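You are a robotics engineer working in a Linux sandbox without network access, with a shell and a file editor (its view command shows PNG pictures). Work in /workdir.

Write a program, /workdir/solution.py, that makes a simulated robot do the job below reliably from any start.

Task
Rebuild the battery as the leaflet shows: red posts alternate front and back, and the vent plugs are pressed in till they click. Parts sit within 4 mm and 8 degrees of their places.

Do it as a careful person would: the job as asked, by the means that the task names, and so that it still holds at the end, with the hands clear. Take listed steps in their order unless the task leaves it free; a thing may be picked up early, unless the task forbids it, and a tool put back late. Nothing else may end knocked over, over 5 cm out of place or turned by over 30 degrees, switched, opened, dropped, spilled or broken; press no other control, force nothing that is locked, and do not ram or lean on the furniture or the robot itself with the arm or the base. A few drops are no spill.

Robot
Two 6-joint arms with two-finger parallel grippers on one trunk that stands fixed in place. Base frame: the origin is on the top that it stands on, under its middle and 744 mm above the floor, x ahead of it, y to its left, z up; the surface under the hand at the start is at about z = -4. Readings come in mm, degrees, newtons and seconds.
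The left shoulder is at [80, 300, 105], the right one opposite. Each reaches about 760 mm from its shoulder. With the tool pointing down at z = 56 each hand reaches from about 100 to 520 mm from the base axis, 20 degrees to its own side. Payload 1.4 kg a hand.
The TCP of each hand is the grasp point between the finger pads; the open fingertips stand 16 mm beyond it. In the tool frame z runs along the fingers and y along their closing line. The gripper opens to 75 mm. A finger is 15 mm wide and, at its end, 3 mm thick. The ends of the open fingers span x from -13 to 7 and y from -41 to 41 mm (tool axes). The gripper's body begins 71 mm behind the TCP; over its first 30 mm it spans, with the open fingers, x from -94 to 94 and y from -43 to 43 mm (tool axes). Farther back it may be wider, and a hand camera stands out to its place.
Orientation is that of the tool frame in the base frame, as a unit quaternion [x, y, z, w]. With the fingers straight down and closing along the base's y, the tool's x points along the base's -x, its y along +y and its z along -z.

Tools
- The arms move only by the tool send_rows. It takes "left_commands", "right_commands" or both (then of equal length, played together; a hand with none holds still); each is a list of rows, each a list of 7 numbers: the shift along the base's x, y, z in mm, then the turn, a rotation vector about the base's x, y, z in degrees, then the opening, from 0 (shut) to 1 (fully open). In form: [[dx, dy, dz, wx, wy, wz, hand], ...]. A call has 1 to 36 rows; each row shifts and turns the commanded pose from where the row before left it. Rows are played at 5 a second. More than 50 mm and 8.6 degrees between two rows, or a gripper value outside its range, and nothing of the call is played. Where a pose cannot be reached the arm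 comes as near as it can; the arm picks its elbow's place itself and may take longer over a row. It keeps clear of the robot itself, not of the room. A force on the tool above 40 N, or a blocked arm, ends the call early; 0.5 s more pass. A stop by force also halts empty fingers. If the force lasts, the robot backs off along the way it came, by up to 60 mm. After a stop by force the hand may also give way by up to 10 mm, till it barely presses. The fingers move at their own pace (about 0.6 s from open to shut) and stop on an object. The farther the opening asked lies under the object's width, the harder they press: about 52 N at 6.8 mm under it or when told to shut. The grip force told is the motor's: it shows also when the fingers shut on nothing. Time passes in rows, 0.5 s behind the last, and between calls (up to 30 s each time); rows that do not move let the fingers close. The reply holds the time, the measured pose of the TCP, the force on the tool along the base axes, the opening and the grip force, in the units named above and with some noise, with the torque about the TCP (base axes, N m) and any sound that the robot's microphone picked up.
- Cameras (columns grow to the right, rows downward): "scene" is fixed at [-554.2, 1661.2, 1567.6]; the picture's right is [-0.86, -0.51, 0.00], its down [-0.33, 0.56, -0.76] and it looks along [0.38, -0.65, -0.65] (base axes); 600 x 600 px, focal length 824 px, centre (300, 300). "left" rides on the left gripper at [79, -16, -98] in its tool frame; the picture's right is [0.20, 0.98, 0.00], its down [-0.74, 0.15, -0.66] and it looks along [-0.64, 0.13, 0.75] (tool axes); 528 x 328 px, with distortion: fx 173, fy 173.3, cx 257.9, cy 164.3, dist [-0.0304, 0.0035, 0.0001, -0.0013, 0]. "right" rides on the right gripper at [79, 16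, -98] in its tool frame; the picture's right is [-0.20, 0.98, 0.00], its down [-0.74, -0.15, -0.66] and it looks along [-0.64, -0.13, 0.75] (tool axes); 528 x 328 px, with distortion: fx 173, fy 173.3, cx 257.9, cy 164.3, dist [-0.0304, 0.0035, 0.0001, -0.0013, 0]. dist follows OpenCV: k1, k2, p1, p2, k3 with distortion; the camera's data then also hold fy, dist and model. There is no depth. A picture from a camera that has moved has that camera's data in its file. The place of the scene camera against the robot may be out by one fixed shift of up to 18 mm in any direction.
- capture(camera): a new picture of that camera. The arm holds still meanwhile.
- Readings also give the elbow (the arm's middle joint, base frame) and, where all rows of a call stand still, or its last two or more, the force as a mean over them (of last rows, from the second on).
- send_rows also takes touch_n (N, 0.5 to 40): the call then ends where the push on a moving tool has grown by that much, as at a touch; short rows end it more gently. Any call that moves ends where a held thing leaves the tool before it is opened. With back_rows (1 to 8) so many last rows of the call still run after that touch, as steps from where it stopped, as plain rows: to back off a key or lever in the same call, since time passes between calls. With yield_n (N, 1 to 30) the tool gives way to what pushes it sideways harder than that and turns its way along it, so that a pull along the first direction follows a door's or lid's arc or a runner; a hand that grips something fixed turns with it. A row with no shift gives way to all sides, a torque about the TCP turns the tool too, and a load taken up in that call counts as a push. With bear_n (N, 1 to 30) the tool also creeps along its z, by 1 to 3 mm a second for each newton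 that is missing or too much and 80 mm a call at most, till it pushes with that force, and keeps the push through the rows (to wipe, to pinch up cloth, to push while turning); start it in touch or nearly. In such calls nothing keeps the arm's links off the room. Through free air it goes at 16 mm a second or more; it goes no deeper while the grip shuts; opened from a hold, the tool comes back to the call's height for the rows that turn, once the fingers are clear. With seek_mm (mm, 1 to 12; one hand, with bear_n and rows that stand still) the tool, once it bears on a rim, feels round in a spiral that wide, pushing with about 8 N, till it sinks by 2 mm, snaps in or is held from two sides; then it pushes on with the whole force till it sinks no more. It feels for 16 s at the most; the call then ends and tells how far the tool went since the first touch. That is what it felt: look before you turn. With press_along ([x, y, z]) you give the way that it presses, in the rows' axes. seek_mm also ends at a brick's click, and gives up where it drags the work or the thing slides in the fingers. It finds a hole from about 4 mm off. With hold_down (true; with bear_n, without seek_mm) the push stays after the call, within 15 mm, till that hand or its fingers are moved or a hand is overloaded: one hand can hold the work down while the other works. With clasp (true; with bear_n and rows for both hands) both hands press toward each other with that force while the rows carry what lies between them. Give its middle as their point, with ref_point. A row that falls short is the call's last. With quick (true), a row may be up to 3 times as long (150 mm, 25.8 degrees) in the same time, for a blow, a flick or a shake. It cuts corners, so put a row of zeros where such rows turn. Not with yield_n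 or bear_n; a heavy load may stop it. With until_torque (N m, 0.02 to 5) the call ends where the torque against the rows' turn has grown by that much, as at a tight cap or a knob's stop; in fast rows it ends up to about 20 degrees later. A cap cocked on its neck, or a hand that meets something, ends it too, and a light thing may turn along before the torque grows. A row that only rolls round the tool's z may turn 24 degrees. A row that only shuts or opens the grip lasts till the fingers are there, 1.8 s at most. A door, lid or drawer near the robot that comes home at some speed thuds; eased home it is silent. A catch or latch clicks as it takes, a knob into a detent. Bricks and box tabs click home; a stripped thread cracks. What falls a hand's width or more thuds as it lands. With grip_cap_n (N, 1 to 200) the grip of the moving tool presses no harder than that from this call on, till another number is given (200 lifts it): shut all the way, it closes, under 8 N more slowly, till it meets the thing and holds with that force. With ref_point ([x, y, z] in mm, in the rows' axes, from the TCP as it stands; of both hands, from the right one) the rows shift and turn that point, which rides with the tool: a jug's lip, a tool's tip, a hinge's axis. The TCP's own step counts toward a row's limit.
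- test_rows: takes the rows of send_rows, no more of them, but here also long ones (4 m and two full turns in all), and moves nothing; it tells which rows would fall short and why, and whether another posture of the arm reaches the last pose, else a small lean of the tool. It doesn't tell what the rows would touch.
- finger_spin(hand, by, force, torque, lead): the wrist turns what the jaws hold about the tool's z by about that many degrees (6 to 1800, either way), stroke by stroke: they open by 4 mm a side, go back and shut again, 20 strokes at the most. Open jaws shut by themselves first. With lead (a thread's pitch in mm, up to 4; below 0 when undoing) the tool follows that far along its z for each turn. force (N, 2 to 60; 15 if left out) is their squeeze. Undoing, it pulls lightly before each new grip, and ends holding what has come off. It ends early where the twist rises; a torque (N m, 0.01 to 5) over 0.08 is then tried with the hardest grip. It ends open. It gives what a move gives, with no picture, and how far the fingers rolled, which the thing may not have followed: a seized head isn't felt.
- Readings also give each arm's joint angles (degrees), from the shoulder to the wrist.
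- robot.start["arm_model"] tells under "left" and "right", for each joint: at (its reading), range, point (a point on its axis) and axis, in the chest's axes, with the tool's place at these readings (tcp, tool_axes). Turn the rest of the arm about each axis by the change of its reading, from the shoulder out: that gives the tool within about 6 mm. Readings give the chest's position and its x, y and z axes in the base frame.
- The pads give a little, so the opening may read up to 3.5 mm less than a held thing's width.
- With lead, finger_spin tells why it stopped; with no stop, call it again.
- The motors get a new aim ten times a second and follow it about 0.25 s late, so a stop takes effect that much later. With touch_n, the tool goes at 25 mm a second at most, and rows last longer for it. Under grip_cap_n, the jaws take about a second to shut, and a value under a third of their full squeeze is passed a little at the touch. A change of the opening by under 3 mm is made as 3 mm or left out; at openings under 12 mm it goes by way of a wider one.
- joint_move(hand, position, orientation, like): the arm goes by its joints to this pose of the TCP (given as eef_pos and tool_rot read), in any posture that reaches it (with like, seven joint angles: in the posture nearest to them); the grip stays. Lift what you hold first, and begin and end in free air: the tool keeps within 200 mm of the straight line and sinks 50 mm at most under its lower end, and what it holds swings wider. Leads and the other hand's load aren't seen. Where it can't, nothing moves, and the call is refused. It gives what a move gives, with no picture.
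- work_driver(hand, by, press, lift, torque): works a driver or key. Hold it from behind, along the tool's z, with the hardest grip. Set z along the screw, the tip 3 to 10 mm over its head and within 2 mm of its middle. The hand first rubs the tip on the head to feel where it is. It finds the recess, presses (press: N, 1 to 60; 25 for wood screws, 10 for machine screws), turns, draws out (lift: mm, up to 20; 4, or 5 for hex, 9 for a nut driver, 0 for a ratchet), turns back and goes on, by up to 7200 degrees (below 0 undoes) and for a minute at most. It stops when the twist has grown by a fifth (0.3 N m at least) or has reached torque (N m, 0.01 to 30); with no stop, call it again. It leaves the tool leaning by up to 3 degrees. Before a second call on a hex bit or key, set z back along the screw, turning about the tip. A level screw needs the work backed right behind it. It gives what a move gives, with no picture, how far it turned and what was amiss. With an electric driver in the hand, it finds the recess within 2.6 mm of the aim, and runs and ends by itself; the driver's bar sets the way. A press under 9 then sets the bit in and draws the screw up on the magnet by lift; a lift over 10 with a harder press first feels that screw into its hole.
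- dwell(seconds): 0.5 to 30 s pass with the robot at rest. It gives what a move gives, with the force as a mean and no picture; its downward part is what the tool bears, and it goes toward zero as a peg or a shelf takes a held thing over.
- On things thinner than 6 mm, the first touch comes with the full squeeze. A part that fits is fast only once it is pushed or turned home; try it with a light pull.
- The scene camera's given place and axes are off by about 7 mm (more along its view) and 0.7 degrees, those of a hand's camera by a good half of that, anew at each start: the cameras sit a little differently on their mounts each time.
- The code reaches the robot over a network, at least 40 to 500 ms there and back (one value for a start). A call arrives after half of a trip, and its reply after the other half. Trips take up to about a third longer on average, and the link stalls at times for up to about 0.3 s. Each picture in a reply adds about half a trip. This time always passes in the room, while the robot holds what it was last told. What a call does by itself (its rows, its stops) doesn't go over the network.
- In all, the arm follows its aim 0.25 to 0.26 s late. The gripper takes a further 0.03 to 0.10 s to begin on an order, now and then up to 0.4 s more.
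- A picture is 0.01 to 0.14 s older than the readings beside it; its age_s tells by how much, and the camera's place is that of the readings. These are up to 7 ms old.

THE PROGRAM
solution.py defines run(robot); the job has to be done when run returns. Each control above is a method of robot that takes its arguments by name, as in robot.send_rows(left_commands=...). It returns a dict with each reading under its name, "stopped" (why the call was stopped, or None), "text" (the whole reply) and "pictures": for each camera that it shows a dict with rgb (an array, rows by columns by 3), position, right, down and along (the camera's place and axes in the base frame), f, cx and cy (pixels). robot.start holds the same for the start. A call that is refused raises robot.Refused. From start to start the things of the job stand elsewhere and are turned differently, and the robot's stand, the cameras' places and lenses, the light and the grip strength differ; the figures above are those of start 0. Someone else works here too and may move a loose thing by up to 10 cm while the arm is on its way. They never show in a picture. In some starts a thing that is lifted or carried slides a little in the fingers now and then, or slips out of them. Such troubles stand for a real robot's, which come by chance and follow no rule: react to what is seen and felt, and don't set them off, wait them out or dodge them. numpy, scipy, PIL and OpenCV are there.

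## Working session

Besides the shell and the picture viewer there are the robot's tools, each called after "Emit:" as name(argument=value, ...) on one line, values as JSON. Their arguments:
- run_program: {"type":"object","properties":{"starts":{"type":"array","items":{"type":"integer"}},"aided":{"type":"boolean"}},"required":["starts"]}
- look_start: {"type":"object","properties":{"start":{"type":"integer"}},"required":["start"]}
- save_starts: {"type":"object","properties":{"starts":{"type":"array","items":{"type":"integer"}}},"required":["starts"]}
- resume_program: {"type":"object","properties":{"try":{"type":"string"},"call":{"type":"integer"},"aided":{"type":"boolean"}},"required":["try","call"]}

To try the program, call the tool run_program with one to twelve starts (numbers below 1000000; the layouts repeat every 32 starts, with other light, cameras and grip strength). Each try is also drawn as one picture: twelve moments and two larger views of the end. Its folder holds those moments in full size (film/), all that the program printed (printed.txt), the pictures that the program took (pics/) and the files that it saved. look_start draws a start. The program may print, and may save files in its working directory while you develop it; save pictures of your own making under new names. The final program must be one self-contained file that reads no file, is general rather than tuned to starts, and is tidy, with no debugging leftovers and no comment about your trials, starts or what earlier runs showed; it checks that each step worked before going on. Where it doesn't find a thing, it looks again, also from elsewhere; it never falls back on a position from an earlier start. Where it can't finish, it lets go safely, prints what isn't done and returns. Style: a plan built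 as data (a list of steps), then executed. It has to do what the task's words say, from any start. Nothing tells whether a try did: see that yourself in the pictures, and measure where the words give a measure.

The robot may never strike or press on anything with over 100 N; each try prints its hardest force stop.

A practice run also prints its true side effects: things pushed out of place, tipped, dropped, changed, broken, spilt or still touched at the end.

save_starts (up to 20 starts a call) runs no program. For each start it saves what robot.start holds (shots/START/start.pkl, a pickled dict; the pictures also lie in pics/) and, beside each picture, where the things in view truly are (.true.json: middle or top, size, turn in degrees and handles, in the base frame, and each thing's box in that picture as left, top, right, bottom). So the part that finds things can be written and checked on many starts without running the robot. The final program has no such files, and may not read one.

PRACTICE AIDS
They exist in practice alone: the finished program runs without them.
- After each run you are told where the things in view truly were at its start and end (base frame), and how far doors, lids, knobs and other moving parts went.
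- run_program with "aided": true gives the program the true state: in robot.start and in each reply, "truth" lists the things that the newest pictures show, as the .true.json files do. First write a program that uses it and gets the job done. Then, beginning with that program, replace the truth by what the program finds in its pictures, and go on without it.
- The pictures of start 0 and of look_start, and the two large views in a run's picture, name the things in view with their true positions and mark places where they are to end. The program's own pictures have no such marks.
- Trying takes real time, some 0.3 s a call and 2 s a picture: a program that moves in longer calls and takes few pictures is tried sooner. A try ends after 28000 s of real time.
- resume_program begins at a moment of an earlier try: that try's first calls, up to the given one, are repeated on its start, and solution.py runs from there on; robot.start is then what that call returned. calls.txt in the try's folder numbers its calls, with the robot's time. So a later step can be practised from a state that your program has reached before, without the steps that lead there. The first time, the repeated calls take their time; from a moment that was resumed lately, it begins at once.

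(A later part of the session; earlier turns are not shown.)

```bash
cd /workdir/dev; wc -l src/*.py harness.py x6.py x7.py; cat x7.py; cat brief.sh; ./brief.sh 030 | head -150
```

```text
   183 src/a_geometry.py
   268 src/b_camera.py
   228 src/c_shapes.py
   258 src/d_arm.py
   150 src/e_fit.py
   317 src/f_scene.py
    57 src/g_world.py
   381 src/h_plan.py
    27 src/i_steps.py
   157 src/j_bench.py
   352 src/k_job.py
    46 harness.py
    23 x6.py
    12 x7.py
  2459 total
LIMIT=400
def run(robot):
    robot=Logged(robot); bench=Bench(robot); cached(bench); step=build_plan()[11]
    link=min(bench.loose(LINK),key=lambda t:norm(t.place[:2]-[125,-250])); others=[t for t in bench.loose(LINK) if t is not link]; bench.fixed+=others
    real=next_move
    def once(*a):
        m=real(*a)
        if m and m.entry: trace('GRIPPABLE',m.cost,m.thing.place,m.arm.hand); raise KeyboardInterrupt
        return m
    globals()['next_move']=once
    try: carry_out(bench,step)
    except BaseException: trace(traceback.format_exc()[-200:])
#!/bin/bash
# brief.sh RUN : the unusual lines of each try
for d in /workdir/runs/$1_start*; do echo "#### $(basename $d)"; python3 - $d <<'PY'
import sys,re
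on=False
for l in open(sys.argv[1]+'/trace.txt'):
    w=l.split()
    if len(w)<3 or not re.match(r'\d+/\d+',w[0]): print(l.rstrip()[:150]); continue
    k=w[2]; on|=k in('SURVEY','==')
    if k in('SURVEY','MISHAP','Traceback') or (k=='found' and on) or (k=='==' and (not 'SEAT' in l or float(re.search(r'([\d.]+) SEAT',l).group(1))>14)) or (k in('look','held','after') and float(w[3])<.55) or (k=='TEXT' and 'snap' not in l): print(re.sub(r'\s+',' ',l).replace('plate pack of cell','pack')[:170])
PY
done
#### 030_start32
97/64 t107 SURVEY 20 matched 19 rms [0.4 0.6 1.7] cpu 104 low [] 
146/74 t249 MISHAP stopped in row 4 (left hand): the held thing left the tool 
180/88 t306 found pack [370.8 403.4 33.6] 90.58 0.69 T[-0.2 -0.4 -3.0] t90/90 
197/92 t355 == pack 4 left [597.9 465.8 54.9] w23 tilt 30>29 6.79 relay part 0>0 
224/98 t424 held 0.54 [ 0.0 0.2 -0.1 -0.2 0.1 -0.1] T[-0.2 -1.2 -1.7] t0/0 23.80 
232/99 t442 == pack 5 left [124.1 223.8 54.8] w59 tilt 0>0 6.24 posts part 0>0 
266/106 t516 == pack 6 left [370.8 403.4 33.6] w9 tilt 46>45 21.43 posts part 90>0 
302/113 t600 == lid right [ 420.6 -179.3 21.6] w17 tilt 37>40 14.35 SEAT part 6>0 
399/130 t824 == link of cells 5 and 6 left [175.2 166.7 5.0] w45 tilt 9>10 2.76 relay part 0>0 
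#### 030_start37
97/64 t68 SURVEY 20 matched 16 rms [0.3 0.5 0.3] cpu 105 low [] 
174/80 t243 == pack 5 right [94.7 47.6 55.4] w23 tilt 0>0 0.80 relay part 0>0 
210/87 t314 == pack 6 left [419.5 293.0 12.2] w59 tilt 30>29 9.48 posts part 89>90 
218/89 t330 MISHAP stopped in row 5 (left hand): the held thing left the tool 
252/103 t377 found pack [440.4 301.2 55.7] 0.26 0.68 T[ 0.9 -0.0 -1.7] t0/0 
559/147 t1004 == plus terminal cover right [ 300.7 -349.7 9.0] w17 tilt 0>0 1.49 relay part 89>90 
578/150 t1048 == plus terminal cover left [ 170.3 -159.9 8.1] w17 tilt 44>45 14.18 SEAT part 89>0 
#### 030_start39
97/64 t71 SURVEY 19 matched 16 rms [0.5 0.4 1.1] cpu 102 low [] 
133/71 t179 MISHAP it doesn't go in 
171/86 t234 found pack [ 410.2 -321.0 54.8] 0.55 0.69 T[ 0.2 -0.1 -2.9] t0/0 
171/86 t234 found plug [ 292.8 -357.9 11.8] 64.49 0.73 
198/92 t296 held 0.53 [-0.1 0.6 -0.3 -0.2 -0.2 -0.2] T[-0.0 -0.1 -2.4] t0/0 23.80 
267/106 t419 == pack 6 right [477.4 -47.6 21.1] w59 tilt 39>29 13.47 posts part 80>90 
277/108 t440 MISHAP stopped in row 11 (right hand): the held thing left the tool 
311/122 t490 found pack [ 419.0 -136.0 12.6] 90.63 0.65 T[-0.0 -0.1 -3.7] t90/90 
311/122 t490 == pack 6 right [ 419.0 -136.0 12.6] w59 tilt 30>59 13.90 posts part 90>0 
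416/142 t700 == link of cells 4 and 5 right [ 509.1 -494.0 4.8] w16 tilt 16>15 20.97 SEAT part 9>0 
433/145 t740 == link of cells 5 and 6 left [ 124.5 -249.6 5.3] w0 tilt 26>26 19.88 relay part 0>0 
470/160 t814 found link [ 137.4 -225.4 7.6] 89.97 0.55 T[-1.7 0.2 -2.6] t90/89 
569/224 t900 == link of cells 5 and 6 left [ 137.3 -225.0 8.2] w45 tilt 39>24 23.77 relay part 90>155 
577/225 t932 TEXT left hand out of reach, approached as far as the arm can: row 2 (row 2: the arm would meet the robot's body; short by 4.0 mm and 1.0 degrees) 
577/225 t932 MISHAP the arm fell short 
610/239 t985 found link [ 137.5 -225.3 7.9] 89.74 0.61 T[-1.8 0.1 -3.0] t90/89 
610/239 t985 == link of cells 5 and 6 left [ 137.5 -225.3 7.9] w45 tilt 40>25 36.58 relay part 90>25 
620/240 t1020 TEXT left hand out of reach, approached as far as the arm can: row 2 (row 2: the arm would meet the robot's body; short by 3.0 mm and 1.0 degrees) 
620/240 t1020 MISHAP the arm fell short 
621/240 t1021 TEXT left hand out of reach, approached as far as the arm can: row 1 (row 1: the arm would meet the robot's body; short by 7.0 mm and 1.0 degrees) 
621/240 t1021 MISHAP the arm fell short 
622/240 t1022 TEXT left hand out of reach, approached as far as the arm can: row 1 (row 1: the arm would meet the robot's body; short by 6.0 mm and 1.0 degrees) 
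622/240 t1022 MISHAP the arm fell short 
623/240 t1022 TEXT left hand out of reach, approached as far as the arm can: row 1 (row 1: the arm would meet the robot's body; short by 6.0 mm and 1.0 degrees) 
623/240 t1022 MISHAP the arm fell short 
624/240 t1023 TEXT left hand out of reach, approached as far as the arm can: row 1 (row 1: the arm would meet the robot's body; short by 7.0 mm and 1.0 degrees) 
624/240 t1023 MISHAP the arm fell short 
625/240 t1024 TEXT left hand out of reach, approached as far as the arm can: row 1 (row 1: the arm would meet the robot's body; short by 6.0 mm and 1.0 degrees) 
625/240 t1024 MISHAP the arm fell short 
626/240 t1025 TEXT left hand out of reach, approached as far as the arm can: row 1 (row 1: the arm would meet the robot's body; short by 5.0 mm and 1.0 degrees) 
626/240 t1025 MISHAP the arm fell short 
627/240 t1026 TEXT left hand out of reach, approached as far as the arm can: row 1 (row 1: the arm would meet the robot's body; short by 6.0 mm and 1.0 degrees) 
627/240 t1026 MISHAP the arm fell short 
628/240 t1027 TEXT left hand out of reach, approached as far as the arm can: row 1 (row 1: the arm would meet the robot's body; short by 6.0 mm and 1.0 degrees) 
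628/240 t1027 MISHAP the arm fell short 
629/240 t1028 TEXT left hand out of reach, approached as far as the arm can: row 1 (row 1: the arm would meet the robot's body; short by 7.0 mm and 1.0 degrees) 
629/240 t1028 MISHAP the arm fell short 
630/240 t1028 TEXT left hand out of reach, approached as far as the arm can: row 1 (row 1: the arm would meet the robot's body; short by 6.0 mm and 1.0 degrees) 
630/240 t1028 MISHAP the arm fell short 
631/240 t1029 TEXT left hand out of reach, approached as far as the arm can: row 1 (row 1: the arm would meet the robot's body; short by 6.0 mm and 1.0 degrees) 
631/240 t1029 MISHAP the arm fell short 
632/240 t1030 TEXT left hand out of reach, approached as far as the arm can: row 1 (row 1: the arm would meet the robot's body; short by 6.0 mm and 1.0 degrees) 
632/240 t1030 MISHAP the arm fell short 
633/240 t1031 TEXT left hand out of reach, approached as far as the arm can: row 1 (row 1: the arm would meet the robot's body; short by 7.0 mm and 1.0 degrees) 
633/240 t1031 MISHAP the arm fell short 
634/240 t1032 TEXT left hand out of reach, approached as far as the arm can: row 1 (row 1: the arm would meet the robot's body; short by 6.0 mm and 1.0 degrees) 
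634/240 t1032 MISHAP the arm fell short 
635/240 t1033 TEXT left hand out of reach, approached as far as the arm can: row 1 (row 1: the arm would meet the robot's body; short by 7.0 mm and 1.0 degrees) 
635/240 t1033 MISHAP the arm fell short 
636/240 t1034 TEXT left hand out of reach, approached as far as the arm can: row 1 (row 1: the arm would meet the robot's body; short by 6.0 mm and 1.0 degrees) 
636/240 t1034 MISHAP the arm fell short 
637/240 t1034 TEXT left hand out of reach, approached as far as the arm can: row 1 (row 1: the arm would meet the robot's body; short by 7.0 mm and 1.0 degrees) 
637/240 t1034 MISHAP the arm fell short 
638/240 t1035 TEXT left hand out of reach, approached as far as the arm can: row 1 (row 1: the arm would meet the robot's body; short by 6.0 mm and 1.0 degrees) 
638/240 t1035 MISHAP the arm fell short 
639/240 t1036 TEXT left hand out of reach, approached as far as the arm can: row 1 (row 1: the arm would meet the robot's body; short by 7.0 mm and 1.0 degrees) 
639/240 t1036 MISHAP the arm fell short 
640/240 t1037 TEXT left hand out of reach, approached as far as the arm can: row 1 (row 1: the arm would meet the robot's body; short by 6.0 mm and 1.0 degrees) 
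640/240 t1037 MISHAP the arm fell short 
641/240 t1038 TEXT left hand out of reach, approached as far as the arm can: row 1 (row 1: the arm would meet the robot's body; short by 6.0 mm and 1.0 degrees) 
641/240 t1038 MISHAP the arm fell short 
642/240 t1039 TEXT left hand out of reach, approached as far as the arm can: row 1 (row 1: the arm would meet the robot's body; short by 7.0 mm and 1.0 degrees) 
642/240 t1039 MISHAP the arm fell short 
643/240 t1039 TEXT left hand out of reach, approached as far as the arm can: row 1 (row 1: the arm would meet the robot's body; short by 6.0 mm and 1.0 degrees) 
643/240 t1039 MISHAP the arm fell short 
644/240 t1040 TEXT left hand out of reach, approached as far as the arm can: row 1 (row 1: the arm would meet the robot's body; short by 6.0 mm and 1.0 degrees) 
644/240 t1040 MISHAP the arm fell short 
645/240 t1041 TEXT left hand out of reach, approached as far as the arm can: row 1 (row 1: the arm would meet the robot's body; short by 7.0 mm and 1.0 degrees) 
645/240 t1041 MISHAP the arm fell short 
646/240 t1042 TEXT left hand out of reach, approached as far as the arm can: row 1 (row 1: the arm would meet the robot's body; short by 6.0 mm and 1.0 degrees) 
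646/240 t1042 MISHAP the arm fell short 
647/240 t1043 TEXT left hand out of reach, approached as far as the arm can: row 1 (row 1: the arm would meet the robot's body; short by 6.0 mm and 1.0 degrees) 
648/240 t1044 TEXT left hand out of reach, approached as far as the arm can: row 1 (row 1: the arm would meet the robot's body; short by 6.0 mm and 1.0 degrees) 
649/240 t1045 TEXT left hand out of reach, approached as far as the arm can: row 1 (row 1: the arm would meet the robot's body; short by 7.0 mm and 1.0 degrees) 
#### 030_start49
97/64 t107 SURVEY 19 matched 18 rms [0.4 0.4 0.6] cpu 100 low [] 
156/76 t269 == pack 4 left [137.0 759.0 55.0] w23 tilt 20>19 2.01 relay part 0>0 
189/83 t344 held 0.52 [ 0.2 -0.3 0.3 -0.4 0.3 2.7] T[ 0.1 2.5 -0.4] t1/0 23.80 
205/86 t382 MISHAP it doesn't go in 
245/102 t448 found pack [172.0 561.2 55.0] 0.53 0.70 T[-0.5 0.2 -1.5] t0/0 
245/102 t448 found link [ 76.4 402.3 5.9] 10.02 0.35 
274/107 t522 MISHAP stopped in row 5 (left hand): the held thing left the tool 
307/121 t575 found pack [412.0 708.7 63.3] 0.71 0.66 T[-1.2 1.3 -1.8] t0/0 
307/121 t575 found link [546.5 866.3 17.4] 21.53 0.46 
307/121 t575 == pack 5 left [412.0 708.7 63.3] w23 tilt 30>29 16.70 SEAT part 0>0 
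328/125 t639 == pack 6 left [555.7 765.9 53.1] w9 tilt 60>59 29.20 posts part 0>0 
408/140 t817 MISHAP the fingers don't get round it 
439/154 t879 found link [450.3 75.2 11.3] 1.09 0.70 T[ 0.5 0.2 -0.8] t0/1 
439/154 t879 found link [542.2 258.0 25.1] 4.32 0.46 
467/158 t960 MISHAP the fingers did not close on it 
498/172 t1016 found link [417.4 304.8 8.6] 9.25 0.73 T[-0.1 -0.7 -0.1] t11/9 
498/172 t1016 found link [501.9 171.0 5.6] 4.09 0.72 T[-0.2 -0.0 -1.1] t0/4 
536/178 t1112 == link of cells 5 and 6 left [208.3 445.1 3.6] w16 tilt 29>29 23.97 SEAT part 0>0 
#### 030_start51
97/64 t92 SURVEY 19 matched 16 rms [0.4 0.3 0.3] cpu 101 low [] 
140/72 t219 == pack 3 left [256.8 528.5 55.3] w23 tilt 0>0 0.73 relay part 0>0 
150/75 t239 held 0.50 [-0.5 0.1 0.1 -0.1 -0.4 -0.1] T[ 1.6 -0.3 0.4] t0/0 24.00 
208/85 t359 == pack 5 left [684.0 619.8 55.1] w23 tilt 60>59 26.22 relay part 0>0 
225/89 t399 == pack 5 left [208.5 497.4 54.9] w23 tilt 0>0 0.73 relay part 0>0 
260/96 t472 == pack 6 left [464.8 745.7 24.2] w71 tilt 40>40 20.90 relay part 80>90 
279/99 t513 == pack 6 left [210.0 580.0 11.4] w59 tilt 40>50 13.22 posts part 90>0 
495/186 t867 found link [453.3 177.9 9.8] 11.87 0.70 T[ 0.9 -0.0 -0.4] t13/11 
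#### 030_start54
97/64 t78 SURVEY 14 matched 11 rms [0.7 0.9 0.7] cpu 101 low [('case', np.float64(0.46)), ('link', np.float64(0.51))] 
215/132 t234 found pack [ 413.8 -131.4 54.9] 9.56 0.39 T[-0.4 0.5 -2.1] t0/9 
215/132 t234 found pack [ 298.1 -882.8 67.2] 22.92 0.39 
215/132 t234 found pack [ 200.6 -856.6 75.6] 45.36 0.38 
215/132 t234 found pack [ 320.4 -898.1 71.6] 44.21 0.37 
215/132 t234 found link [ 70.9 -403.2 8.6] 91.21 0.33 
314/196 t355 found pack [ 412.9 -131.6 53.8] 0.93 0.55 T[ 0.5 0.7 -1.0] t0/0 
314/196 t355 found pack [ 311.8 -879.3 71.0] 0.70 0.41 
314/196 t355 found pack [ 248.5 -848.6 75.1] 11.95 0.33 
314/196 t355 found pack [ 221.5 -833.8 65.0] 21.67 0.32 
314/196 t355 found link [ 90.9 -384.5 13.7] 95.00 0.31 
314/196 t355 == pack 2 right [ 412.9 -131.6 53.8] w23 tilt 10>10 1.05 relay part 0>0 
343/201 t445 MISHAP stopped in row 5 (right hand): the held thing left the tool 
377/215 t500 found pack [394.3 -25.1 20.3] 78.06 0.40 T[0.2 0.9 0.5] t78/78 
377/215 t500 found pack [335.2 13.0 11.6] 89.64 0.32 T[ 0.6 1.7 -1.8] t90/89 
377/215 t500 found pack [ 499.2 -256.8 67.5] 79.80 0.30 
377/215 t500 found link [387.7 -70.7 20.6] 23.88 0.24 
475/279 t595 found pack [393.9 -26.0 20.9] 79.31 0.47 T[ 0.5 1.8 -0.0] t78/79 
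475/279 t595 found pack [ 292.0 -891.3 63.4] 71.93 0.40 
475/279 t595 found pack [ 232.9 -861.1 77.1] 22.24 0.34 
475/279 t595 found pack [335.2 14.4 10.3] 89.81 0.32 T[ 0.6 0.3 -0.5] t90/89 
475/279 t595 found link [ 45.7 -173.3 5.9] 1.12 0.60 T[-1.6 0.7 -2.1] t0/1 
475/279 t595 found link [ 17.4 -322.4 8.1] 3.69 0.36 
#### 030_start55
97/64 t90 SURVEY 19 matched 15 rms [0.4 0.6 0.4] cpu 111 low [] 
179/80 t287 == pack 5 left [655.0 544.5 55.8] w59 tilt 69>70 20.87 posts part 0>0 
313/151 t454 found pack [389.3 460.5 56.6] 0.40 0.70 T[ 0.2 0.3 -5.5] t0/0 
313/151 t454 == pack 6 left [389.3 460.5 56.6] w23 tilt 0>0 0.73 relay part 0>0 
```

```bash
cd /workdir/dev; cat src/k_job.py; cat harness.py x6.py
```

```text
# --------------------------------------------------------------------------------------------------
# Handling the parts
# --------------------------------------------------------------------------------------------------

ATTEMPTS, SURVEYS = 30, 3
MASSES = {PACK: 0.5, LID: 0.1}
PUSHES = {PLUG: 36.0, COVER: 24.0}
TAPS = {PACK: 5, LID: 6, LINK: 6, PLUG: 12, COVER: 8}
HELD_SCORES = {PACK: 0.47, LID: 0.47, LINK: 0.45, PLUG: 0.54, COVER: 0.52}


def inspect(bench, arm, thing):
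    """The thing as a close look shows it, with a low score if it isn't there."""
    views, others, lean = [bench.look(arm)], bench.others(thing), 1.0 + 40.0 / thing.shape.radius
    seen = search(thing, views, [3.0, 3.0, 0.8, lean, lean, 4.0], others, starts=4)
    seen.score *= min(1.0, 0.3 + colour_match(seen, views, others))
    seen = at_rest(seen, views, others)
    trace(' look', seen.score, difference(seen.pose, thing.pose), miss(seen)); snap('look', views[0], [seen])  #DEV
    return seen


def approach(bench, move):
    """Goes over the part and corrects its pose; tells whether the move still suits it."""
    arm, thing = move.arm, move.thing
    bench.park(but=arm)
    arm.opening, arm.bias = move.grip.opening, np.zeros(6)
    above = lifted(thing.pose @ move.grip.tool, LIFT)
    outlook = viewpoint(bench.world, arm, thing, above)
    bench.travel(arm, arm.near(outlook))
    seen = inspect(bench, arm, thing)
    if seen.score < SURE:
        raise Mishap("it is not where it was")
    moved = norm(apply(settled(seen), thing.shape.skin[:, :3]) - apply(thing.pose, thing.shape.skin[:, :3])).max()
    thing.pose = settled(seen)
    bench.replanning = moved > (14.0 if bench.replanning else 6.0)
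    if not bench.replanning and outlook is not above:
        bench.travel(arm, arm.near(lifted(thing.pose @ move.grip.tool, LIFT)))
    return not bench.replanning


def grasp(move):
    arm, tool = move.arm, move.thing.pose @ move.grip.tool
    arm.settle(shift(*20.0 * unit(UP - tool[2, 1] * tool[:3, 1])) @ tool, min(1.5, 0.2 * (move.grip.opening - move.grip.width)))
    if norm(arm.miss[:3] * [1, 1, 0.6]) > 6.0:
        raise Mishap("the hand is held up above it")
    arm.creep(tool, 6.0)
    trace(' at grasp', -arm.miss)  #DEV
    for gain, tolerance in ((0.7, 1.5), (0.4, 3.0)):
        if tolerance < norm(arm.miss[:3]) < 13.0:
            arm.learn(gain)
            arm.creep(tool, 6.0)
            trace(' at grasp', -arm.miss)  #DEV
    if norm(difference(arm.tool, tool)[:3]) > 4.5:
        raise Mishap("the fingers don't get round it")
    arm.grip(0.0)
    trace(' width', arm.width, -arm.miss, arm.robot.last[arm.hand + '_grip_force'])  #DEV
    if not -4.0 < arm.width - move.grip.width < 2.5:
        raise Mishap("the fingers did not close on it")
    arm.held, arm.clicked = inv(arm.tool) @ tool @ inv(move.grip.final), False


def let_go(arm, spare, rise):
    arm.load = 0.0
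    if spare:
        arm.grip(arm.width + spare)
    arm.bias = np.zeros(6)
    arm.play(arm.line(lifted(arm.target, rise), 12.0))


def swung_poses(move):
    """How a pack may sit in the fingers that hold its posts: turned between them, and round a single post."""
    pivot, held = shift(z=5.0), move.arm.held
    hanging = max(fan(150, 5), key=lambda swing: move.arm.tool[2, :3] @ turn(1, swing) @ held[:3, 2])
    turns = [(swing, spin) for swing in {*fan(36, 12), *(hanging + fan(12, 12))} for spin in fan(60 * (move.grip.width < 20.0), 20)]
    return [pivot @ pose(turn(1, swing) @ from_rotvec(spin * held[:3, 2])) @ inv(pivot) @ held
            for swing, spin in sorted(turns, key=norm)]


def measure_held(bench, move, doubt):
    """Takes a picture and corrects how the part sits in the fingers; returns the picture."""
    arm, thing = move.arm, move.thing
    view = bench.look(arm)
    tool, unmasked = arm.tool_at(view.joints), copy(view)
    unmasked.clear, others = np.ones_like(view.clear), [Thing(gripper_shape(arm.width), tool), *bench.others(thing)]
    spread = np.kron(np.eye(2), tool[:3, :3]) @ np.diag([1.5, 1.5, 1.5, 1.5, 6.0 if move.grip.by_posts else 2.5, 2.5])
    seen = search(Thing(thing.shape, tool @ arm.held), [unmasked], doubt * spread, others)
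    for held in swung_poses(move) if move.grip.by_posts else [arm.held]:
        if seen.score < HELD_SCORES[thing.shape] + 0.02 + 0.08 * move.grip.by_posts:
            again = search(Thing(thing.shape, tool @ held), [unmasked], 2.5 * spread, others, starts=8 - 7 * move.grip.by_posts)
            seen = max(seen, again, key=lambda each: each.score)
    trace(' held', seen.score, difference(inv(tool) @ seen.pose, arm.held), miss(seen), arm.width); snap('held', unmasked, [seen])  #DEV
    if seen.score < HELD_SCORES[thing.shape]:
        raise Mishap("it doesn't sit right in the fingers")
    arm.held, thing.pose = inv(tool) @ seen.pose, seen.pose
    return view


def sighted_goal(bench, view, move):
    """The move's goal, corrected by where this view shows the battery."""
    base = [thing for thing in bench.fixed if thing.shape in (CASE, LID)][-1]
    spread = [2.5, 2.5, 1.5, 0.5, 0.5, 1.0] if base.shape is LID else [2.0, 2.0, 0.3, 0.2, 0.2, 0.6]
    seen = fit(base, [view], spread, bench.others(base))
    trace(' base', seen.score, difference(seen.pose, base.pose))  #DEV
    return pose(turn(2, difference(seen.pose, base.pose)[5]) @ move.goal[:3, :3], (seen.pose @ inv(base.pose) @ move.goal)[:3, 3])


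def lower(move, tool):
    """Lowers the held part into its seat and pushes it home; tells whether it went in.
    A plug that can't be pushed hard enough in this grip is left standing in its hole."""
    arm, shape, entry = move.arm, move.thing.shape, move.entry
    arm.settle(lifted(tool, entry + 6.0), 0.8)
    for height in [entry - 10.0] * (entry > 20.0) + [release_height(shape, inv(arm.held), entry) - 1.0]:
        arm.creep(lifted(tool, height), 3.0 if height > entry - 30.0 else 8.0)
        trace(' lowered', height, difference(arm.tool @ arm.held, lifted(tool, height) @ arm.held))  #DEV
        if (arm.tool @ arm.held - arm.target @ arm.held)[2, 3] > min(0.5 * entry, 6.0) + 4.0 * (shape is COVER):
            return False
    force = arm.press(PUSHES[shape]) if shape in PUSHES and not arm.clicked else 0.0
    return arm.clicked or force < 30.0


def likeliest_offset(caught, spacing, sight):
    """Where a seat most likely is, from where it was sighted, given the offsets at which the part caught
    on its rim. The camera errs most along its line of sight."""
    grid = np.mgrid[-4:4.1:0.25, -4:4.1:0.25].reshape(2, -1).T
    odds = np.exp(0.18 * (grid @ sight[:2] * norm(sight[:2])) ** 2 - 0.25 * norm(grid) ** 2)
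    for offset in caught:
        odds *= 1.0 - 0.8 * np.exp(-0.6 * norm(grid - offset / spacing) ** 2)
    return spacing * grid[np.argmax(odds)]


def insert(bench, move):
    """Takes the held part to its seat and sets it in, aiming anew where it catches. The height at which
    a small part catches also tells by how much the camera misjudged its distance."""
    arm, shape, entry = move.arm, move.thing.shape, move.entry
    bench.travel(arm, arm.near(lifted(move.goal @ inv(arm.held), entry + 18.0)), move)
    goal, caught, misjudged = move.goal, [], np.zeros(2)
    for _ in range(TAPS[shape]):
        arm.settle(lifted(goal @ inv(arm.held), entry + 10.0), 2.5)
        view = measure_held(bench, move, 0.4 if caught else 0.8)
        goal, sight = sighted_goal(bench, view, move), unit(move.thing.place - view.pose[:3, 3])
        aim = likeliest_offset(caught, 1.1 + 0.02 * entry, sight) - misjudged
        if lower(move, shift(*aim) @ goal @ inv(arm.held)):
            move.thing.pose = move.goal
            return
        reached = (arm.tool @ arm.held - goal)[:3, 3]
        if shape is PLUG and reached[2] > 3.0 and sight[2] < -0.4:
            misjudged = np.clip(entry - 1.0 - reached[2], -2.0, 3.5) * sight[:2] / min(sight[2], -0.55)
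        caught.append((aim + reached[:2]) / 2 + misjudged)
        trace(' caught', aim, reached, misjudged)  #DEV
    raise Mishap("it doesn't go in")


def in_seat(thing, seat):
    steps = difference(thing.pose, seat @ SYMMETRIES[thing.shape])
    turned = norm(steps[:, 3:5]) + np.abs(steps[:, 5]) * (thing.shape not in (PLUG, COVER))
    return norm(steps[0, :2]) < 3.2 and -6.0 < steps[0, 2] < 2.8 and turned.min() < 8.0


def check_seat(bench, move):
    """Looks at the part that was just set in, and notes where it truly is; a tight one needs time to sink."""
    thing = move.thing
    for _ in range(3):
        view = bench.look(move.arm)
        goal = sighted_goal(bench, view, move)
        seen = search(Thing(thing.shape, goal), [view], [1.2, 1.2, 3.0, 2.0, 2.0, 2.0], bench.others(thing), starts=4)
        trace(' after', seen.score, difference(seen.pose, goal), miss(thing), move.arm.clicked); snap('after', view, [seen])  #DEV
        thing.pose = move.goal @ inv(goal) @ seen.pose
        if seen.score > SURE and in_seat(thing, move.goal):
            return
        move.arm.play([move.arm.aim] * 12)
    if seen.score < SURE:
        bench.forget(thing)
        raise Mishap("it is not where it was put")


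def put_down(bench, move, goal):
    """Sets the held part on the bench, and lets the bench take its weight."""
    arm = move.arm
    for _ in range(3):
        goal = resting_place(bench.world, move, goal, 6.0) if move.grip.by_posts else goal
        tool = goal @ inv(arm.held)
        above = lifted(tool, max(25.0, (DROOP + 15.0) * move.grip.by_posts - tool[2, 3]))
        bench.travel(arm, arm.near(above), move)
        arm.settle(above, 5.0)
        with suppress(Mishap):
            measure_held(bench, move, 1.0)
        if norm(difference(above @ arm.held, goal)[3:]) < 8.0 + 0.1 * tilt_to_go(move.thing.shape, goal):
            break
    arm.play(arm.line(lifted(goal @ inv(arm.held), 15.0), 12.0))
    for arm.load in sorted({arm.load, 0.3 * arm.load}, reverse=True):
        arm.creep(lifted(goal @ inv(arm.held), -1.0), 4.0)
    trace(' put down', -arm.miss, miss(Thing(move.thing.shape, goal)))  #DEV
    move.thing.pose = goal
    if arm.miss[2] < -8.0:
        arm.creep(lifted(arm.tool, -2.0), 12.0)
        bench.unclear = move.thing.place


def check_rest(bench, move):
    """Looks how a part that was let go aslant or on its side has come to rest."""
    seen = inspect(bench, move.arm, move.thing)
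    if seen.score < CERTAIN:
        bench.forget(move.thing)
        bench.unclear = move.thing.place
    else:
        move.thing.pose = settled(seen)


def carry(bench, move):
    """Takes the part to its goal and lets it go there."""
    arm, thing = move.arm, move.thing
    grasp(move)
    arm.load, move.origin = MASSES.get(thing.shape, 0.0), move.goal if move.grip.by_posts else thing.pose
    path = arm.line(lifted(arm.target, LIFT), 10.0)
    arm.play(np.vstack([path, path[-1]]))
    if arm.load:
        measure_held(bench, move, 1.0)
    if move.entry:
        insert(bench, move)
    else:
        put_down(bench, move, move.goal)
    move.origin = None
    let_go(arm, 6.0 if move.entry else move.grip.opening - arm.width, max(LIFT, move.entry - 30.0))
    if move.entry and not arm.clicked:
        check_seat(bench, move)
    elif not move.entry and thing.shape is not PACK and tilt_to_go(thing.shape, move.goal) > 1.0:
        check_rest(bench, move)


def push_home(move):
    """Presses in a plug that stands in its hole."""
    grasp(move)
    move.arm.press(PUSHES[PLUG])
    if not move.arm.clicked:
        raise Mishap("it doesn't click")
    move.thing.pose = move.goal
    let_go(move.arm, 6.0, LIFT)


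def slide(bench, move):
    """Pushes a link along the bench with the shut fingers."""
    arm = move.arm
    arm.settle(lifted(move.thing.pose @ move.grip.tool, 20.0), 1.5)
    for move.thing.pose in (move.thing.pose, move.goal):
        arm.creep(move.thing.pose @ move.grip.tool, 5.0)
        trace(' slide', -arm.miss)  #DEV
    bench.unclear = move.thing.place
    arm.play(arm.line(lifted(arm.tool, LIFT), 12.0))


def make_move(bench, move):
    thing = move.thing
    in_hole = norm(difference(thing.pose, move.goal)[:3] * [1, 1, 0.4]) < 3.0 and tilt_to_go(thing.shape, thing.pose) < 10.0
    if not move.grip.width:
        slide(bench, move)
    elif thing.shape is PLUG and move.entry and in_hole and len(thing.failures) < 3:
        push_home(move)
    else:
        carry(bench, move)


def recover(bench):
    """After a mishap: puts back what the hand still carries, unless it has clicked home, and withdraws the hand."""
    move = bench.unfinished
    if move:
        arm, origin, move.origin = move.arm, move.origin, None
        arm.regain_command()
        if arm.clicked and move.thing.shape is PLUG and move.entry:
            move.thing.pose = move.goal
        elif arm.holding and origin is not None:
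            arm.play(arm.line(lifted(arm.target, 25.0), 12.0))
            put_down(bench, move, resting_place(bench.world, move, origin, -6.0))
            bench.unclear = move.thing.place
        else:
            bench.unclear = arm.tool[:3, 3]
            if norm(bench.unclear[:2] - move.thing.place[:2]) > 100.0 and origin is not None:
                bench.forget(move.thing)
        let_go(arm, 8.0 * arm.holding, LIFT)
        bench.unfinished = None


def advance(bench, step, surveys):
    """Makes one move toward the step's end; tells whether there was one to make."""
    seat = bench.case.pose @ step.seat
    bench.expected = Thing(step.shape, seat)
    parts = [thing for thing in bench.loose(step.shape) if len(thing.failures) < 4 + 2 * surveys and (surveys or thing.score > CERTAIN)]
    parts.sort(key=lambda thing: (len(thing.failures), norm(thing.place - seat[:3, 3])))
    move = parts and next_move(bench.world, bench.arms, parts, seat, step.entry)
    if move:
        bench.unfinished, tool = move, move.thing.pose @ move.grip.tool
        trace('==', step.name, move.arm.hand, move.thing.place, 'w%d' % move.grip.width, 'tilt %d>%d' % (angle_between(tool[:3, 2], -UP), angle_between((move.goal @ move.grip.final)[:3, 2], -UP)), move.cost, 'SEAT' if move.entry else 'posts' if move.grip.by_posts else 'relay', 'part %d>%d' % (angle_between(move.thing.pose[:3, 2], UP), angle_between(move.goal[:3, 2], UP)))  #DEV
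        move.thing.failures.append((move.arm.hand, tool, move.grip.opening))
        if approach(bench, move):
            make_move(bench, move)
        move.thing.failures.pop()
        bench.unfinished = None
    return bool(move)


def seated_part(bench, step):
    """The part that sits in the step's seat as it should, if any."""
    if bench.fixed and (not step.clicks or any(arm.clicked for arm in bench.arms)):
        return next((thing for thing in bench.loose(step.shape) if in_seat(thing, bench.case.pose @ step.seat)), None)
    return None


def carry_out(bench, step):
    """Works at one step of the plan; tells whether its part is in its seat in the end."""
    surveys = 0
    for arm in bench.arms:
        arm.clicked = False
    for _ in range(ATTEMPTS):
        try:
            recover(bench)
            if bench.unclear is not None:
                bench.look_around(bench.unclear)
                bench.unclear = None
            part = seated_part(bench, step)
            if part:
                part.pose = bench.case.pose @ step.seat
                bench.fixed.append(part)
                return True
            if not (bench.fixed and advance(bench, step, surveys)):
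                surveys += 1
                if surveys > SURVEYS:
                    break
                bench.survey()
        except (Mishap, bench.robot.Refused, np.linalg.LinAlgError) as mishap:
            print(f"{step.name}: {mishap}")
            trace('MISHAP', mishap)  #DEV
    return False


def withdraw(bench):
    """Empties the hands and takes them clear of the work."""
    for _ in range(3):
        with suppress(Mishap, bench.robot.Refused):
            recover(bench)
            if bench.world:
                bench.park()
            return


def run(robot):
    bench, plan = Bench(robot), build_plan()
    while plan and carry_out(bench, plan[0]):
        trace('DONE', plan[0].name); dump(bench)  #DEV
        plan.pop(0)
    withdraw(bench)
    print("Not done: " + ", ".join(step.name for step in plan) if plan else "The battery is rebuilt.")


import pickle, time, os, sys, re, traceback, resource
np.set_printoptions(precision=1, suppress=True, linewidth=220, floatmode='fixed')
NAME={PACK:'pack',LID:'lid',LINK:'link',PLUG:'plug',COVER:'cover',CASE:'case'}; BYNAME={v:k for k,v in NAME.items()}
LOG=[None]; GT=[None]; PAIRS=[]
def trace(*a):
    L=LOG[0]
    with open('trace.txt','a') as f: print('%d/%d t%.0f'%(L.n,L.pics,L.clock),*[('%.2f'%x if isinstance(x,float) else x) for x in a],file=f)
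def miss(t):
    """truth minus belief"""
    G=np.eye(4) if GT[0] is None else GT[0]
    c=[(norm(d),d,x) for x in LOG[0].truth if NAME[t.shape] in x['name'] and 'blue' not in x['name'] for d in [apply(inv(G),[x['centre']])[0]-t.place]]
    if not c: return ''
    _,d,x=min(c,key=lambda e:e[0]); return 'T%s t%d/%d'%(d,x['tilt'],angle_between(t.pose[:3,2],UP)) if _<60 else ''
class Logged:
    def __init__(s, robot):
        s.r=robot; s.start=robot.start; s.Refused=robot.Refused; s.f=open('log.pkl','wb'); s.n=0; s.pics=0; s.put('start',{},robot.start); s.clock=0; LOG[0]=s; s.truth=[]
    def put(s,name,kw,r):
        r=dict(r); r['pictures']={c:{k:v for k,v in p.items() if k!='rgb'} for c,p in r.get('pictures',{}).items()}
        pickle.dump((name,kw,r),s.f); s.f.flush()
    def __getattr__(s,name):
        def call(**kw):
            if s.n>LIMIT: raise KeyboardInterrupt
            r=getattr(s.r,name)(**kw); s.n+=1; s.pics+=name=='capture'; s.put(name,kw,r); s.clock=r.get('clock',s.clock); s.truth=r.get('truth') or s.truth
            if name!='capture': s.last=r
            for line in r.get('text','').splitlines():
                if any(w in line.lower() for w in ('sound','heard','click','thud','short','microph')): trace('TEXT',line[:160])
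            return r
        return call
def snap(tag,view,things):
    L=LOG[0]
    with open('snaps.pkl','ab') as f: pickle.dump((tag,L.pics,view.pose,view.focal,view.centre,view.distortion,np.packbits(view.clear),[(NAME[t.shape],t.pose,t.score) for t in things]),f)
def dump(bench):
    with open('state.pkl','ab') as f: pickle.dump((LOG[0].n,LOG[0].pics,{a.hand:a.calibration.errors for a in bench.arms},[(NAME[t.shape],t.pose,t.score,t.failures,t in bench.fixed) for t in bench.things]),f)
    np.save('H1.npy',bench.world.heights.astype(np.float16))
def cached(bench):
    s=int(re.search(r'start(\d+)',os.getcwd()).group(1)); d=os.path.dirname(sorted(__import__('glob').glob('/workdir/runs/*_start%d/things.pkl'%s))[-1])
    Ps,err,GT[0]=pickle.load(open(d+'/cal.pkl','rb'))
    for a in bench.arms: a.calibration.errors=err[a.hand]
    th=[Thing(BYNAME[n],p,sc) for n,p,sc in pickle.load(open(d+'/things.pkl','rb')) if sc>.5 or n=='case']
    for t in th: t.pose=settled(t)
    bench.things+=th; bench.fixed=th[:1]; bench.world=World(bench.things,np.load(d+'/H.npy'))
    for k,P in enumerate(Ps):
        a=bench.arms[k%2]; v=View(a.hand,bench.robot.start['pictures'][a.hand],a.calibration,0.); v.pose=P; bench.mask(v,a,[b.joints for b in bench.arms]); bench.stations[a,k//2]=v
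    play_together({a:joint_line(a.aim,swung_out(a,PARKED,16.)) for a in bench.arms}); return s
LIMIT=1500
def keep(bench,s):
    import json
    tr=list(bench.robot.start['truth'])+SEEN; G=np.eye(4)
    for lim in (60,25,8):
        A=[];B=[]
        for t in bench.things[1:]:
            c=[np.array(x['centre']) for x in tr if NAME[t.shape] in x['name'] and 'blue' not in x['name']]; p=apply(G,[t.place])[0]
            if c and min(norm(x-p) for x in c)<lim: A.append(t.place); B.append(min(c,key=lambda x:norm(x-p)))
        A=np.array(A);B=np.array(B); a,b=(A-A.mean(0))*[1,1,0],(B-B.mean(0))*[1,1,0]; R=turn(2,np.degrees(np.arctan2(np.cross(a,b)[:,2].sum(),(a*b).sum()))); G=pose(R,B.mean(0)-R@A.mean(0))
    GT[0]=G; trace('SURVEY',len(bench.things),'matched',len(A),'rms',np.sqrt(((apply(G,A)-B)**2).mean(0)),'cpu %.0f'%time.process_time(),'low',[(NAME[t.shape],round(t.score,2)) for t in bench.things if t.score<.58])
    pickle.dump(([v.pose for v in bench.stations.values()],{a.hand:a.calibration.errors for a in bench.arms},G),open('cal.pkl','wb'))
    pickle.dump([(NAME[t.shape],t.pose,t.score) for t in bench.things],open('things.pkl','wb')); np.save('H.npy',bench.world.heights)
SEEN=[]
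def run(robot):
    s=int(re.search(r'start(\d+)',os.getcwd()).group(1)); robot=Logged(robot); bench=Bench(robot); plan=build_plan()
    put=robot.put; robot.put=lambda n,kw,r:(put(n,kw,r),SEEN.extend((r.get('truth') or []) if GT[0] is None else []))
    try:
        bench.survey(); keep(bench,s)
        while plan and carry_out(bench, plan[0]): trace('DONE',plan.pop(0).name); dump(bench)
        withdraw(bench)
    except BaseException: trace(traceback.format_exc())
    dump(bench); print('left',len(plan),'cpu %.0f'%time.process_time(),'MB',resource.getrusage(0).ru_maxrss//1024)
```

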